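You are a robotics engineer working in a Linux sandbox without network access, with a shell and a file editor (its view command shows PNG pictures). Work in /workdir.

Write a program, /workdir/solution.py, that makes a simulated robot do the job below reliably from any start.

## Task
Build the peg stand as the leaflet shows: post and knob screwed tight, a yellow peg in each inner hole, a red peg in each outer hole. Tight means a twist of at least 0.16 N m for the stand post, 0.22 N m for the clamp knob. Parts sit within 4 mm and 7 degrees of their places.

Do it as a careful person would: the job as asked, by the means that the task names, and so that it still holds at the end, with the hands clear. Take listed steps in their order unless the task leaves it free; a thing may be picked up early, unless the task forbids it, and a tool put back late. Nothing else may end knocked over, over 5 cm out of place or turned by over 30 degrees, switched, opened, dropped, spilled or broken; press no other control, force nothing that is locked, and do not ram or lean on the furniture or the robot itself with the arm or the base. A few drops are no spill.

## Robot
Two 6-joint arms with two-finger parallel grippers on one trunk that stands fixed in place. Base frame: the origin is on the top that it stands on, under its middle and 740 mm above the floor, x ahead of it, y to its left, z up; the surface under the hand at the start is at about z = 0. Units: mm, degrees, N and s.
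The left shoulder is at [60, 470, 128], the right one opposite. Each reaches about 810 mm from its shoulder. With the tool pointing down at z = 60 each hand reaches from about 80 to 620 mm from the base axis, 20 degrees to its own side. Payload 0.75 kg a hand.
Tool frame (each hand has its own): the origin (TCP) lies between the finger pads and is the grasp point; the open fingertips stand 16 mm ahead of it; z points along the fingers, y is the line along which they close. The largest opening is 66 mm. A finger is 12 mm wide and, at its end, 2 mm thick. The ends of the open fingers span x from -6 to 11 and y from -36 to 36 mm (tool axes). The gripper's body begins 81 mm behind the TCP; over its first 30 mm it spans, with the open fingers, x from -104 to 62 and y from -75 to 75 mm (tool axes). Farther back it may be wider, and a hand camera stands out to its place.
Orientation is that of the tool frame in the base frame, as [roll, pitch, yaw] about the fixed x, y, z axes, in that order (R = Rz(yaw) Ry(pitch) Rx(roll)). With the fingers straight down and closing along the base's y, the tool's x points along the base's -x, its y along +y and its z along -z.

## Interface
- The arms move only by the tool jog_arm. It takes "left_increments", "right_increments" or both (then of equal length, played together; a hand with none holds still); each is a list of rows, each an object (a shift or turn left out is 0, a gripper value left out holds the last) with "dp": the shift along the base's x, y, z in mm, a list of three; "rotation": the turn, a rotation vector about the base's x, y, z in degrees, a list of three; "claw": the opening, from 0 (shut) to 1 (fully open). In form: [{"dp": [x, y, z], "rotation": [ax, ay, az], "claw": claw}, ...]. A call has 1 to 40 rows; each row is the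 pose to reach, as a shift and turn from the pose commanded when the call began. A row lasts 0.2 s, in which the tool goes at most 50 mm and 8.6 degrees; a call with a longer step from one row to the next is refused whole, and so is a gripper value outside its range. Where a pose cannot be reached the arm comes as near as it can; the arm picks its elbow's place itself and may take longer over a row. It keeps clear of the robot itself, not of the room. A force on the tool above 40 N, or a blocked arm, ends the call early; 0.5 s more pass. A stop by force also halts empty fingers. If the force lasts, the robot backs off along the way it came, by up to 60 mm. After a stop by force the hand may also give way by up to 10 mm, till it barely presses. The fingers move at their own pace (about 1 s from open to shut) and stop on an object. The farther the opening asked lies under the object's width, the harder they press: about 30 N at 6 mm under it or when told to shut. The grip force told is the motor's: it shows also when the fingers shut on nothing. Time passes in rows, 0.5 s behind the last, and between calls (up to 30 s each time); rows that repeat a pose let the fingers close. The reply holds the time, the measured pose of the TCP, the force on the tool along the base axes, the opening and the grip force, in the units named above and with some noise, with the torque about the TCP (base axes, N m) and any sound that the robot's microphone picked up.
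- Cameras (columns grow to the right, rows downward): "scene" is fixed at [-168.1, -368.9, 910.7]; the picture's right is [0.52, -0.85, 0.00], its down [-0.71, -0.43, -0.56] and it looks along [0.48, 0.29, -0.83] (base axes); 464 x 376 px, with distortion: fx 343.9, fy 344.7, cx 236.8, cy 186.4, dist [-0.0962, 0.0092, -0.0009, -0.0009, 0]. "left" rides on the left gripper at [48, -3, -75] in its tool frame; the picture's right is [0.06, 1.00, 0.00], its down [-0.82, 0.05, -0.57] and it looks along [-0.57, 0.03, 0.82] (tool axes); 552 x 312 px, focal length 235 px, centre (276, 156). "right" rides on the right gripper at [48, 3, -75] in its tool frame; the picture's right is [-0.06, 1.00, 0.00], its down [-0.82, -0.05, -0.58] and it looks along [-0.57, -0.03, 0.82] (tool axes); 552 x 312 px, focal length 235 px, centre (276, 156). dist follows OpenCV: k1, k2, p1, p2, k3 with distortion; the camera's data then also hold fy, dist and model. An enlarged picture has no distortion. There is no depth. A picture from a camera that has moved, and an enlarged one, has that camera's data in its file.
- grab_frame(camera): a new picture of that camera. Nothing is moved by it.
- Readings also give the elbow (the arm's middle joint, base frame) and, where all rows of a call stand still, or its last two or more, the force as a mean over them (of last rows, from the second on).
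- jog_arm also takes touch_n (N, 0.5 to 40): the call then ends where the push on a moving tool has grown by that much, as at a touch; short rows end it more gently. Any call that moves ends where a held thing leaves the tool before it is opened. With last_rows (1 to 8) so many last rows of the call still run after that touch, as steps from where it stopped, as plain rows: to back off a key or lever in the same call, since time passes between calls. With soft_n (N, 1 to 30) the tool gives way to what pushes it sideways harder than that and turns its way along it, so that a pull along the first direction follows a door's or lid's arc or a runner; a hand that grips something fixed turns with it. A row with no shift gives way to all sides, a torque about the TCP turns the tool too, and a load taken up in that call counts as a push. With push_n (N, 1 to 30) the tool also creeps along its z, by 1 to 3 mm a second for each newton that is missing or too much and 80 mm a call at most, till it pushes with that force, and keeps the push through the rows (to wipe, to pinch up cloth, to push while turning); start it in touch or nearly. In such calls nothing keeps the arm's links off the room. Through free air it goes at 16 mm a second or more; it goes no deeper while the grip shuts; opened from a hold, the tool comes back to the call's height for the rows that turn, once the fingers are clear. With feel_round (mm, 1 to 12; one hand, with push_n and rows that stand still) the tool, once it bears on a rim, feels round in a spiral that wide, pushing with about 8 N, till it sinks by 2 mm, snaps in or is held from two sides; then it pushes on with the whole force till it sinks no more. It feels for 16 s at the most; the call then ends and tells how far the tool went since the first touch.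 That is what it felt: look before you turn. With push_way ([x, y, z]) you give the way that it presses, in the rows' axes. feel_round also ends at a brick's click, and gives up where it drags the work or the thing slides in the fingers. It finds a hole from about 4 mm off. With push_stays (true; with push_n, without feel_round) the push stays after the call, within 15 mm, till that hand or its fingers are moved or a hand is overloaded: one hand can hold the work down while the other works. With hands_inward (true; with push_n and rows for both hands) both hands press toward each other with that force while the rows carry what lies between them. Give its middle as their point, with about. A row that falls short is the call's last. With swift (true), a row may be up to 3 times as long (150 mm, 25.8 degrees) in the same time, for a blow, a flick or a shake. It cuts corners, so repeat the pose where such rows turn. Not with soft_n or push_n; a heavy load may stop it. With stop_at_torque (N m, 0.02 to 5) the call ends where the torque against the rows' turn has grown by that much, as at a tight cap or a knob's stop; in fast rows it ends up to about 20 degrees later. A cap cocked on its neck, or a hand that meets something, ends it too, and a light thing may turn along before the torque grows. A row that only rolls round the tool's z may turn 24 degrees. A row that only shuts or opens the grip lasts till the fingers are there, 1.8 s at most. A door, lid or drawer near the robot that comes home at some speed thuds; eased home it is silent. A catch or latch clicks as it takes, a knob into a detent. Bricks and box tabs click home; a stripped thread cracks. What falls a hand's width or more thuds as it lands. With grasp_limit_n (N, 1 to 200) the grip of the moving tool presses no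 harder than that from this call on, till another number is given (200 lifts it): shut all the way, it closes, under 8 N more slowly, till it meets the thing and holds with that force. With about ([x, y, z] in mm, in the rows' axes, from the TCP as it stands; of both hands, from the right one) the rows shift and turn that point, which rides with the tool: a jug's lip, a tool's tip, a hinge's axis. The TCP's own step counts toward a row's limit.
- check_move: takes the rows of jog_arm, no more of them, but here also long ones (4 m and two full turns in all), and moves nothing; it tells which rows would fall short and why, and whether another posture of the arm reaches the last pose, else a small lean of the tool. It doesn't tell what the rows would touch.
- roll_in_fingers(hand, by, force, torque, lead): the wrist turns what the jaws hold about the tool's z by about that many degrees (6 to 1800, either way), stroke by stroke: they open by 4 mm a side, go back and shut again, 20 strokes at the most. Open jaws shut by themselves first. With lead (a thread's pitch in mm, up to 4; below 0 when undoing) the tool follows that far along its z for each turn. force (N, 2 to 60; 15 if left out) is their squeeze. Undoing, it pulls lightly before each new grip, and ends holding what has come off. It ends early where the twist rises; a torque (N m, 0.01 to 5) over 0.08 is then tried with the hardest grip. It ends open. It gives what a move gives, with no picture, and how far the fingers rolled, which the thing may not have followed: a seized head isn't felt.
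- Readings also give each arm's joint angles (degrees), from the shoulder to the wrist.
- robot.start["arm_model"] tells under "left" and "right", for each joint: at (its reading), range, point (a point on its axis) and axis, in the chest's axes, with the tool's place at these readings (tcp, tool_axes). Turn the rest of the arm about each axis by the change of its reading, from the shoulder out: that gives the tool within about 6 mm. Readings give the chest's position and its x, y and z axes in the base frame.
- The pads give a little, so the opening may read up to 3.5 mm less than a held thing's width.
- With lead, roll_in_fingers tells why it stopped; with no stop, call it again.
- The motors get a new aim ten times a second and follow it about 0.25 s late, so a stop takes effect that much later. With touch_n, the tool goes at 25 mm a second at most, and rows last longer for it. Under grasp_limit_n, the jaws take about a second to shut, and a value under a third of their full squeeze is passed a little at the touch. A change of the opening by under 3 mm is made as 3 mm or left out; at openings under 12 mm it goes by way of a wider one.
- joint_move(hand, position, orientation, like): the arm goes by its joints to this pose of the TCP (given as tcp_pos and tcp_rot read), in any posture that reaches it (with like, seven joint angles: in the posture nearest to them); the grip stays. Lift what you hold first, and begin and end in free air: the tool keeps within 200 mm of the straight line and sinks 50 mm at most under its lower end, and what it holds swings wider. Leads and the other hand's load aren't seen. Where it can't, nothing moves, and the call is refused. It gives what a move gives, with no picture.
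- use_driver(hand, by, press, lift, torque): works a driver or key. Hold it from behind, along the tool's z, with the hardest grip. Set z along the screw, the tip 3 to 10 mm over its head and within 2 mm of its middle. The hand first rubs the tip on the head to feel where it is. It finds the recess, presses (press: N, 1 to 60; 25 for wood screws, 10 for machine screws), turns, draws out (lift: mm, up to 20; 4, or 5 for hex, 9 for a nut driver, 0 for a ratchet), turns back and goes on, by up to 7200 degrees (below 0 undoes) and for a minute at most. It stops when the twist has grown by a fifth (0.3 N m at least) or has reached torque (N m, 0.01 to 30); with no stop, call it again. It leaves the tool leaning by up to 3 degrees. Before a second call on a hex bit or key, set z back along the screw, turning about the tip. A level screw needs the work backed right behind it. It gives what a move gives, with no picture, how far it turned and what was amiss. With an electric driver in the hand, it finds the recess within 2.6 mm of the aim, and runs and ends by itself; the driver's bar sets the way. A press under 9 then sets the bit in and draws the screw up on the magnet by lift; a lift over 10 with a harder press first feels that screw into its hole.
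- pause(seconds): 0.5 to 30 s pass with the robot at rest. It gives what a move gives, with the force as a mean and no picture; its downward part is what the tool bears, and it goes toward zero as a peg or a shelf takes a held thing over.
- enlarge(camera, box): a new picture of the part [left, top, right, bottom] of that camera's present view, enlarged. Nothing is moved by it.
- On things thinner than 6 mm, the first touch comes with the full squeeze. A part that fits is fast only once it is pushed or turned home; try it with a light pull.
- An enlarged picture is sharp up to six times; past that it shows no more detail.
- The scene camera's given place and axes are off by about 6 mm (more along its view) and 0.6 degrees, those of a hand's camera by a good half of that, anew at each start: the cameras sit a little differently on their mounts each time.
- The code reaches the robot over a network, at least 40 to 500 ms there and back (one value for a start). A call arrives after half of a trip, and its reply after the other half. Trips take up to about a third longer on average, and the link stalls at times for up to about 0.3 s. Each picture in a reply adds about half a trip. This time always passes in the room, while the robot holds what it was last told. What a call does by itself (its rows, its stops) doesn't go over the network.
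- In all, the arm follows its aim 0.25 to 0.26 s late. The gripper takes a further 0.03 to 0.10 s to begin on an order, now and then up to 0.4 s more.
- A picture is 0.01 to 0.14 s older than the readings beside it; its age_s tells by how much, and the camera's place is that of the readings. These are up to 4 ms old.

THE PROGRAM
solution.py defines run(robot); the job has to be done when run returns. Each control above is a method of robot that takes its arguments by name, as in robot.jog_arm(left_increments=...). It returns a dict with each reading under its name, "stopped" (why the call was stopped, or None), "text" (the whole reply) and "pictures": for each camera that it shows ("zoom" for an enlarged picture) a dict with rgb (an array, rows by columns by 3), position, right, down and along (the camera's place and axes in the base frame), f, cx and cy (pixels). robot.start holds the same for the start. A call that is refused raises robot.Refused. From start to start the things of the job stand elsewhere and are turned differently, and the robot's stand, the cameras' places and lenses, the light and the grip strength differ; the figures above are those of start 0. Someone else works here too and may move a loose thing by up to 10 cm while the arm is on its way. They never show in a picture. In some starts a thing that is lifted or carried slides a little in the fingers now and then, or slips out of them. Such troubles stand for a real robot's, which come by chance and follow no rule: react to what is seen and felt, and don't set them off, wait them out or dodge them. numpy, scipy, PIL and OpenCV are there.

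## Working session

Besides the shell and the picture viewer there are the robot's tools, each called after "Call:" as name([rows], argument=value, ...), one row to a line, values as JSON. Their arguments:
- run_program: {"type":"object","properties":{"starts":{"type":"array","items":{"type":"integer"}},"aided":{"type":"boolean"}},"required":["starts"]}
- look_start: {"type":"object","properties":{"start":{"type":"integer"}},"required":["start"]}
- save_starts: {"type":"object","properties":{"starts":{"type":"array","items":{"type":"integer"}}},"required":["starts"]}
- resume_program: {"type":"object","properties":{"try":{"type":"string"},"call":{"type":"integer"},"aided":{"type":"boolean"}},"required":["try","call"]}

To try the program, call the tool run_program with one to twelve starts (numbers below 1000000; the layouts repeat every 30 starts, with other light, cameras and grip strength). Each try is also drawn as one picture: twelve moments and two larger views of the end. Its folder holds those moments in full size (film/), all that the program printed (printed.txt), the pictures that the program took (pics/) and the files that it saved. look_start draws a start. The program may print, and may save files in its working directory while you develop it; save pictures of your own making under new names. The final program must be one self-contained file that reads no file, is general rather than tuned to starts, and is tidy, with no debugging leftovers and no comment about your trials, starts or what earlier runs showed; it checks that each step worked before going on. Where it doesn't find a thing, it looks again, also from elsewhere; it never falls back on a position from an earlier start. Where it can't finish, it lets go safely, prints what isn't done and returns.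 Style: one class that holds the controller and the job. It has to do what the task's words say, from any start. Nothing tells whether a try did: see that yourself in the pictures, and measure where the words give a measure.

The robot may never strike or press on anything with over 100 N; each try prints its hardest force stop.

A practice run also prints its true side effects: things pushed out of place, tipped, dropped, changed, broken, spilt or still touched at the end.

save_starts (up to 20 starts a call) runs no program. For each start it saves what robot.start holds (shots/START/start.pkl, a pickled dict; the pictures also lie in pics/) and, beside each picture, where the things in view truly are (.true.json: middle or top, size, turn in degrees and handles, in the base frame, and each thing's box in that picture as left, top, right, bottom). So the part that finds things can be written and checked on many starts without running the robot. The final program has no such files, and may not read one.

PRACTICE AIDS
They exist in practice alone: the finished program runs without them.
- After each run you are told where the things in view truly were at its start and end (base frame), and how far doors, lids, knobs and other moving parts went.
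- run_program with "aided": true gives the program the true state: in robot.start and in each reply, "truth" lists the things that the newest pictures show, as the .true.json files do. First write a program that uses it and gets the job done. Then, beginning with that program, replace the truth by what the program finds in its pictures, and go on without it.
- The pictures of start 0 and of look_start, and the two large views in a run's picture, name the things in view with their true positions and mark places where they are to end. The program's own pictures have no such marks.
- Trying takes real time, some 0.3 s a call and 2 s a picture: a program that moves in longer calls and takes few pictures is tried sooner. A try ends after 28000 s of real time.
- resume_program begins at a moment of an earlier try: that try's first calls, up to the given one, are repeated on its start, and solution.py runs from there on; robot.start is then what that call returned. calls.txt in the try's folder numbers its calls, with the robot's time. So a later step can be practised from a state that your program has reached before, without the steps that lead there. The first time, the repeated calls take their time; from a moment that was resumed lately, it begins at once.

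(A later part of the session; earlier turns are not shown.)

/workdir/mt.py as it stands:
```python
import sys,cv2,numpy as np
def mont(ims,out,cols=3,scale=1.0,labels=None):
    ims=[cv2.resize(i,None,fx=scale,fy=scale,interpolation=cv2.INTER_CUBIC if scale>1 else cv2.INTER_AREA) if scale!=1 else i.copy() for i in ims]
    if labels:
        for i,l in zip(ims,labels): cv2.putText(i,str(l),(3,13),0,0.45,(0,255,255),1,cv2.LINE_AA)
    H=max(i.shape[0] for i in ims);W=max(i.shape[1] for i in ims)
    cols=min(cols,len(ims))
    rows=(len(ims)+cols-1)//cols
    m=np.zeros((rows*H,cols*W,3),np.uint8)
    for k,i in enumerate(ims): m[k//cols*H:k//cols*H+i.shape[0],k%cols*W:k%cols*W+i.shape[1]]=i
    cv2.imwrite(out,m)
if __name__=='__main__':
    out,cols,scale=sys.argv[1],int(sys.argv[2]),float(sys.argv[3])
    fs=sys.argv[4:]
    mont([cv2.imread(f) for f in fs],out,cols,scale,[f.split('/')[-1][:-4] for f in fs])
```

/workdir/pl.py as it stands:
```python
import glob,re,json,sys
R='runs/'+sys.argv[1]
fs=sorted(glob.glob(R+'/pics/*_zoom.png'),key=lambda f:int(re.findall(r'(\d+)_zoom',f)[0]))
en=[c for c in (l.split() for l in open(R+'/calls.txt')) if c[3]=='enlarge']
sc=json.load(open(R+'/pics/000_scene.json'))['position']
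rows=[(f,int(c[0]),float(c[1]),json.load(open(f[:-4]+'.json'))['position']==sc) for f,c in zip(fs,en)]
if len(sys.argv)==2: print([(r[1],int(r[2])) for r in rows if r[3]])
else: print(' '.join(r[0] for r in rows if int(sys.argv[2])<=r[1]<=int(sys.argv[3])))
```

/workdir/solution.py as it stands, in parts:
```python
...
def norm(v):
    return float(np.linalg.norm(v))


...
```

```bash
cd /workdir; cmp solution.py solution_056.py; python - <<'E'
import numpy as np
# hub x,y,yaw | arms | yellow | red   (true end positions)
D={264:((279,-34,-150),[(239,35,252),(211,-74,251),(347,6,252),(318,-102,251)],[(215,-72,243),(343,4,244),(241,31,243),(316,-99,243)],[(170,-99,242),(216,76,241),(343,-143,241),(389,29,241)]),
265:((249,-23,-149),[(317,16,252),(211,45,252),(181,-63,251),(290,-90,251)],[(185,-61,243),(213,42,243),(314,15,244),(288,-87,243)],[(187,88,242),(140,-87,242),(315,-131,241),(359,41,243)]),
266:((275,-31,-123),[(319,35,251),(210,13,252),(341,-74,251),(231,-96,251)],[(213,12,243),(316,32,242),(338,-72,242),(233,-93,242)],[(346,75,242),(170,40,242),(205,-136,241),(381,-101,241)]),
267:((287,-38,-48),[(235,22,252),(340,-96,251),(346,14,251),(228,-89,251)],[(230,-87,242),(238,19,244),(343,11,242),(338,-93,243)],[(372,-132,241),(203,58,241),(383,45,241),(192,-121,241)]),
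268:((266,-35,-62),[(302,-105,252),(196,-72,251),(335,2,252),(230,35,251)],[(301,-102,243),(200,-70,243),(232,31,242),(331,0,243)],[(154,-94,241),(208,78,241),(325,-147,242),(378,25,241)]),
269:((330,-67,131),[(381,-127,251),(279,-7,252),(270,-118,251),(390,-16,252)],[(281,-10,243),(274,-115,244),(388,-18,243),(379,-124,243)],[(234,-149,241),(248,30,242),(413,-164,241),(426,15,241)]),
270:((272,-33,-141),[(320,-95,252),(223,29,251),(335,15,252),(211,-83,251)],[(318,-92,244),(225,26,243),(332,13,245),(214,-80,243)],[(174,-114,241),(193,66,242),(349,-133,241),(373,44,243)]),
274:((254,-27,-138),[(312,27,251),(307,-85,252),(200,31,251),(195,-79,251)],[(203,28,243),(198,-77,242),(309,24,244),(304,-82,244)],[(160,-112,241),(168,67,241),(339,-120,241),(347,60,243)]),
277:((278,-31,37),[(341,16,251),(215,-79,252),(230,32,252),(326,-93,251)],[(219,-76,243),(232,29,243),(324,-89,243),(338,13,242)],[(177,-108,242),(201,70,241),(355,-131,242),(381,44,242)]),
278:((263,-27,128),[(311,-89,252),(201,-76,251),(214,36,251),(324,22,252)],[(308,-86,243),(217,32,242),(321,19,243),(205,-73,244)],[(185,74,241),(164,-106,241),(341,-127,243),(363,52,243)]),
285:((291,-42,131),[(240,18,252),(352,8,252),(230,-92,251),(341,-103,251)],[(242,15,243),(233,-90,242),(338,-100,243),(349,6,244)],[(371,-140,241),(209,54,241),(193,-122,242),(389,38,241)]),
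287:((233,-6,-147),[(168,-50,251),(277,-71,252),(299,37,252),(188,59,251)],[(172,-47,243),(274,-69,243),(190,56,242),(296,35,243)],[(341,62,242),(129,-77,242),(161,98,241),(303,-111,241)])}
for s,(h,*g) in D.items():
    a=np.radians(h[2]+90*np.arange(4)); out=[]
    for P,r,z in zip(g,(78.8,75,127),(252,243.5,243.5)):
        I=np.c_[h[0]+r*np.cos(a),h[1]+r*np.sin(a),[z]*4]; d=np.linalg.norm(np.array(P)[:,None]-I,axis=2)
        assert len(set(d.argmin(1)))==4; out.append(round(d.min(1).max(),1))
    print(s,*out)
import cv2,glob
ims=[cv2.imread(f)[600:1000,73:567] for f in sorted(glob.glob('runs/056*/film.png'))]
ims=[cv2.imread(sorted(glob.glob(d+'/film/*'))[11]) for d in sorted(glob.glob('runs/056*'))]
from mt import mont
mont(ims,'v/end.png',4,1,[str(s) for s in D])
E
ls runs/056_start264/film; for s in 268 269 285; do python pl.py 056_start$s; done
```

```text
264 1.2 1.2 2.7
265 2.6 2.8 4.3
266 1.8 2.4 3.0
267 2.0 2.3 3.6
268 1.5 1.9 3.1
269 1.3 1.5 2.8
270 2.4 2.6 4.1
274 1.7 1.5 2.9
277 1.5 2.1 2.6
278 1.4 1.5 2.8
285 2.5 2.7 4.7
287 2.6 2.8 4.5
00_0s.png
01_56s.png
02_102s.png
03_146s.png
04_221s.png
05_342s.png
06_468s.png
07_722s.png
08_850s.png
09_993s.png
10_1226s.png
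11_1388s.png
[(1, 0), (25, 40), (26, 40), (27, 41), (201, 351), (202, 351), (221, 384), (222, 384), (377, 648), (378, 648), (579, 1025), (612, 1084), (667, 1182), (709, 1248), (765, 1352), (801, 1411), (845, 1482), (899, 1573), (941, 1646), (950, 1669)]
[(1, 0), (25, 39), (26, 39), (27, 39), (38, 70), (39, 71), (69, 124), (70, 124), (76, 137), (77, 138), (78, 138), (79, 138), (80, 139), (96, 162), (115, 193), (461, 727), (462, 728), (470, 747), (471, 748), (617, 1035), (644, 1072), (676, 1125), (730, 1214), (771, 1279), (825, 1371), (862, 1428), (918, 1524), (956, 1589), (1009, 1681), (1018, 1702)]
[(1, 0), (25, 37), (26, 38), (27, 38), (61, 107), (528, 840), (529, 840), (601, 967), (646, 1033), (699, 1125), (738, 1186), (775, 1245), (832, 1334), (892, 1431), (932, 1498), (972, 1567), (981, 1589)]
```

View /workdir/v/end.png

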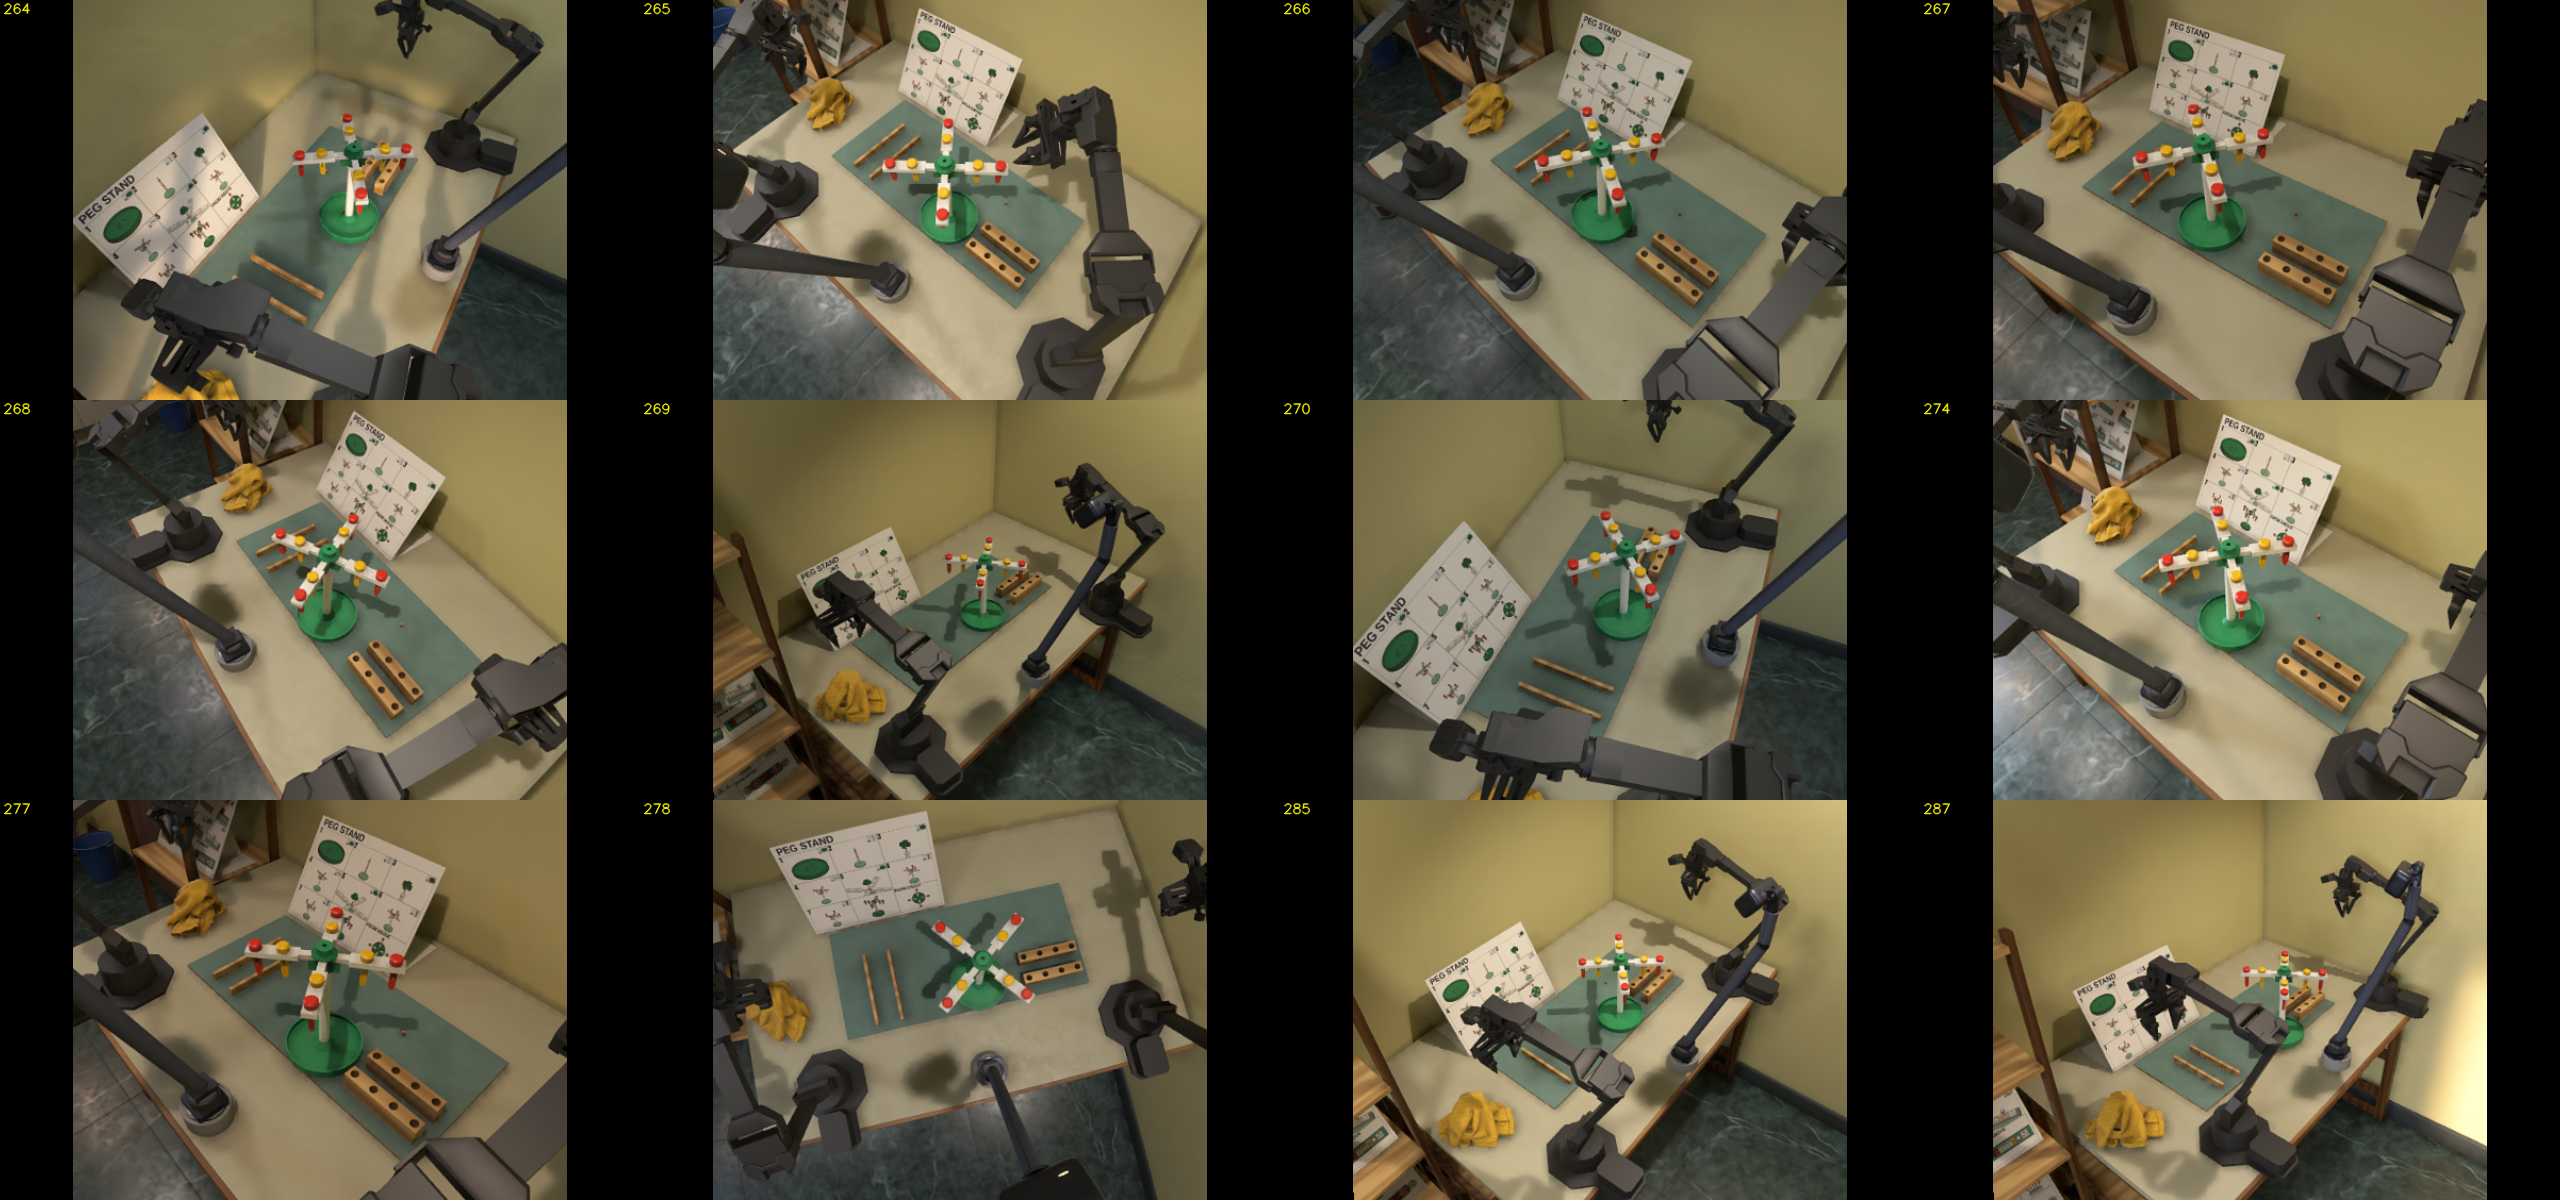

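```bash
cd /workdir; python - <<'E'
import numpy as np
# arm middle x,y,z,yaw and its red peg, for the four tries in question
D={265:[((317,16,252,30),(359,41,243)),((211,45,252,119),(187,88,242)),((181,-63,251,-149),(140,-87,242)),((290,-90,251,-59),(315,-131,241))],
270:[((320,-95,252,-52),(349,-133,241)),((223,29,251,129),(193,66,242)),((335,15,252,37),(373,44,243)),((211,-83,251,-140),(174,-114,241))],
285:[((240,18,252,131),(209,54,241)),((352,8,252,39),(389,38,241)),((230,-92,251,-141),(193,-122,242)),((341,-103,251,-51),(371,-140,241))],
287:[((168,-50,251,-145),(129,-77,242)),((277,-71,252,-57),(303,-111,241)),((299,37,252,33),(341,62,242)),((188,59,251,126),(161,98,241))]}
for s,L in D.items():
    print(s,[round(float(np.linalg.norm(np.subtract(p,[a[0]+48.2*np.cos(np.radians(a[3])),a[1]+48.2*np.sin(np.radians(a[3])),a[2]-8.5]))),1) for a,p in L])
E
t(){ python pl.py 056_start$1 $2 $3 | tr ' ' '\n' | tail -6 | tr '\n' ' '; }
python mt.py v/re.png 6 0.5 $(t 268 170 201) $(t 268 203 221) $(t 268 350 377) $(t 269 20 38) $(t 269 45 69) $(t 269 440 461) $(t 285 500 528)
```

```text
265 [1.1, 1.8, 1.0, 1.5]
270 [2.6, 0.8, 0.7, 1.5]
285 [2.6, 2.6, 0.8, 1.6]
287 [0.9, 2.5, 2.5, 2.0]
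```

View /workdir/v/re.png

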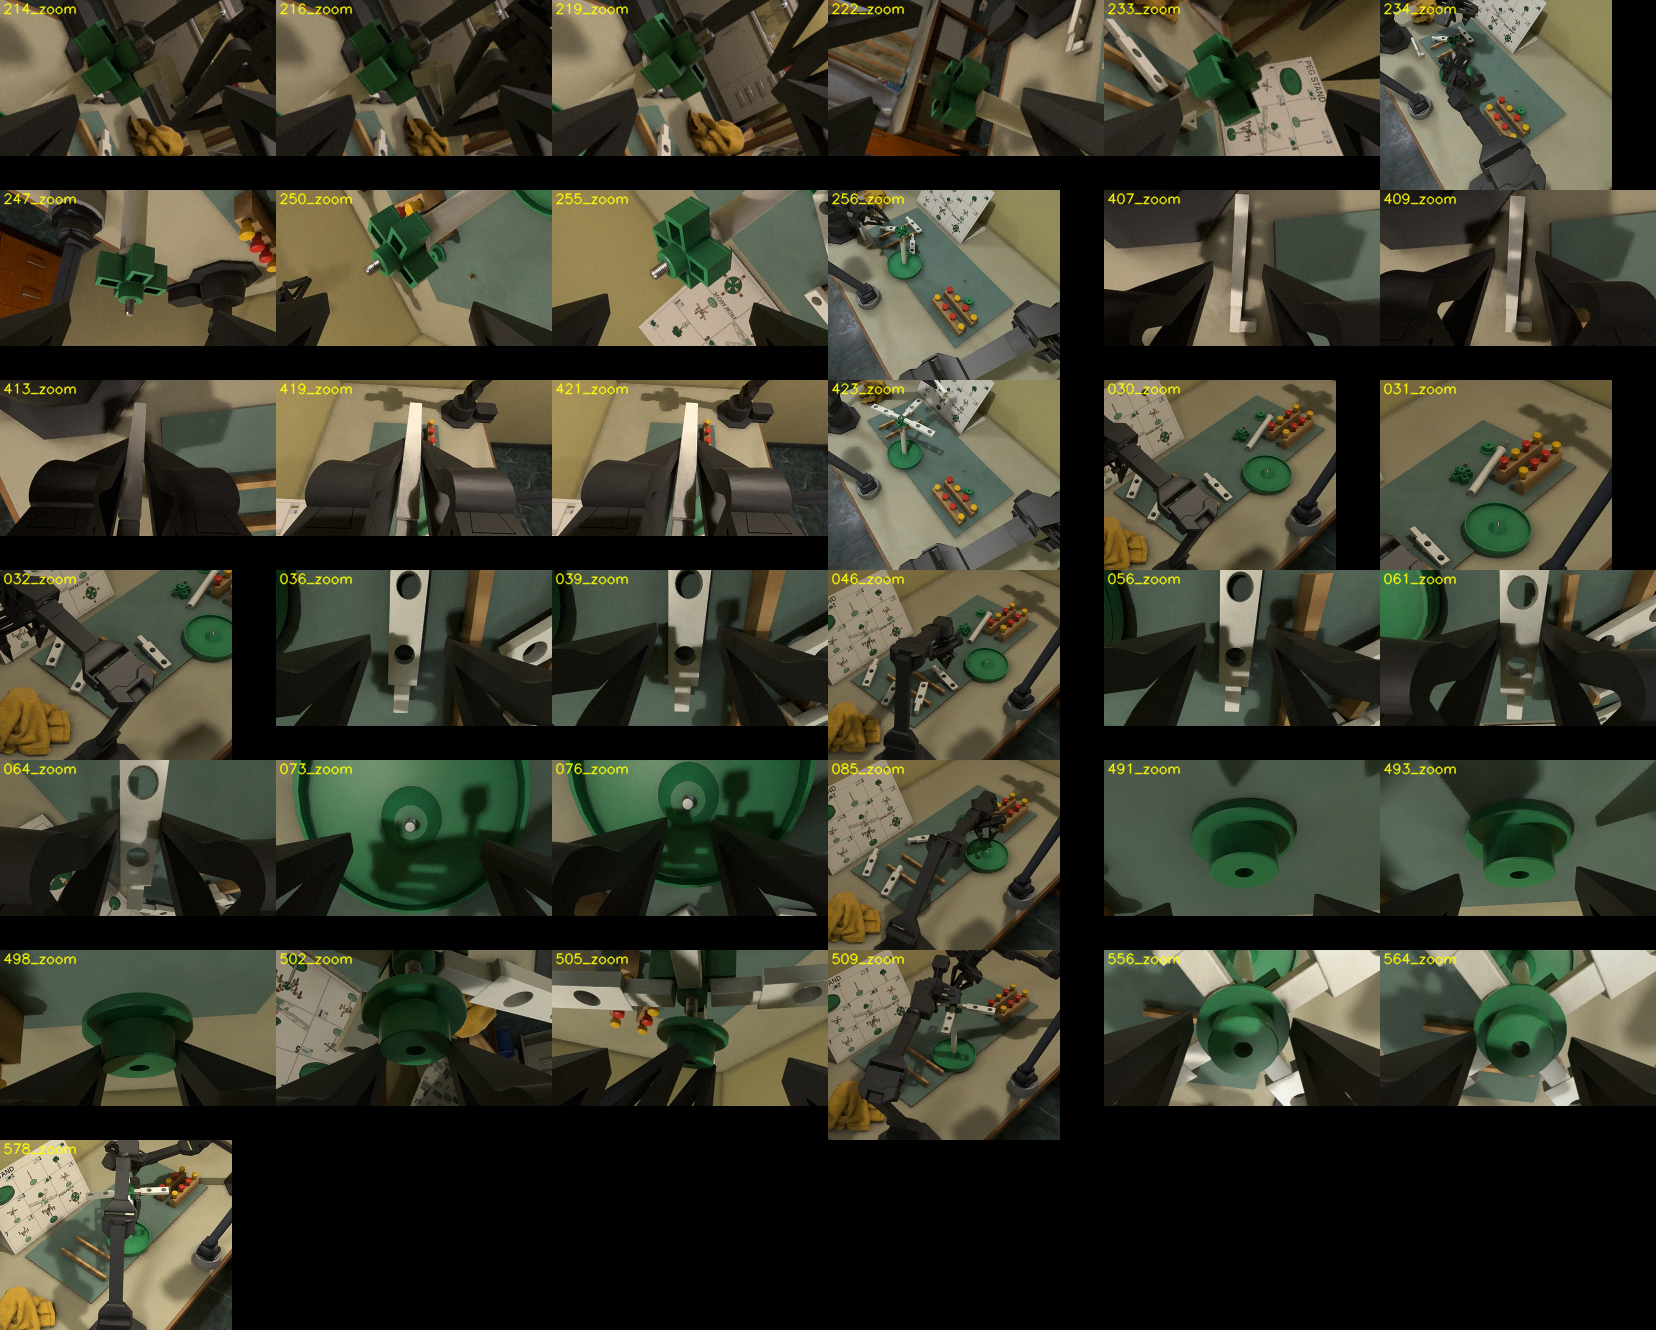

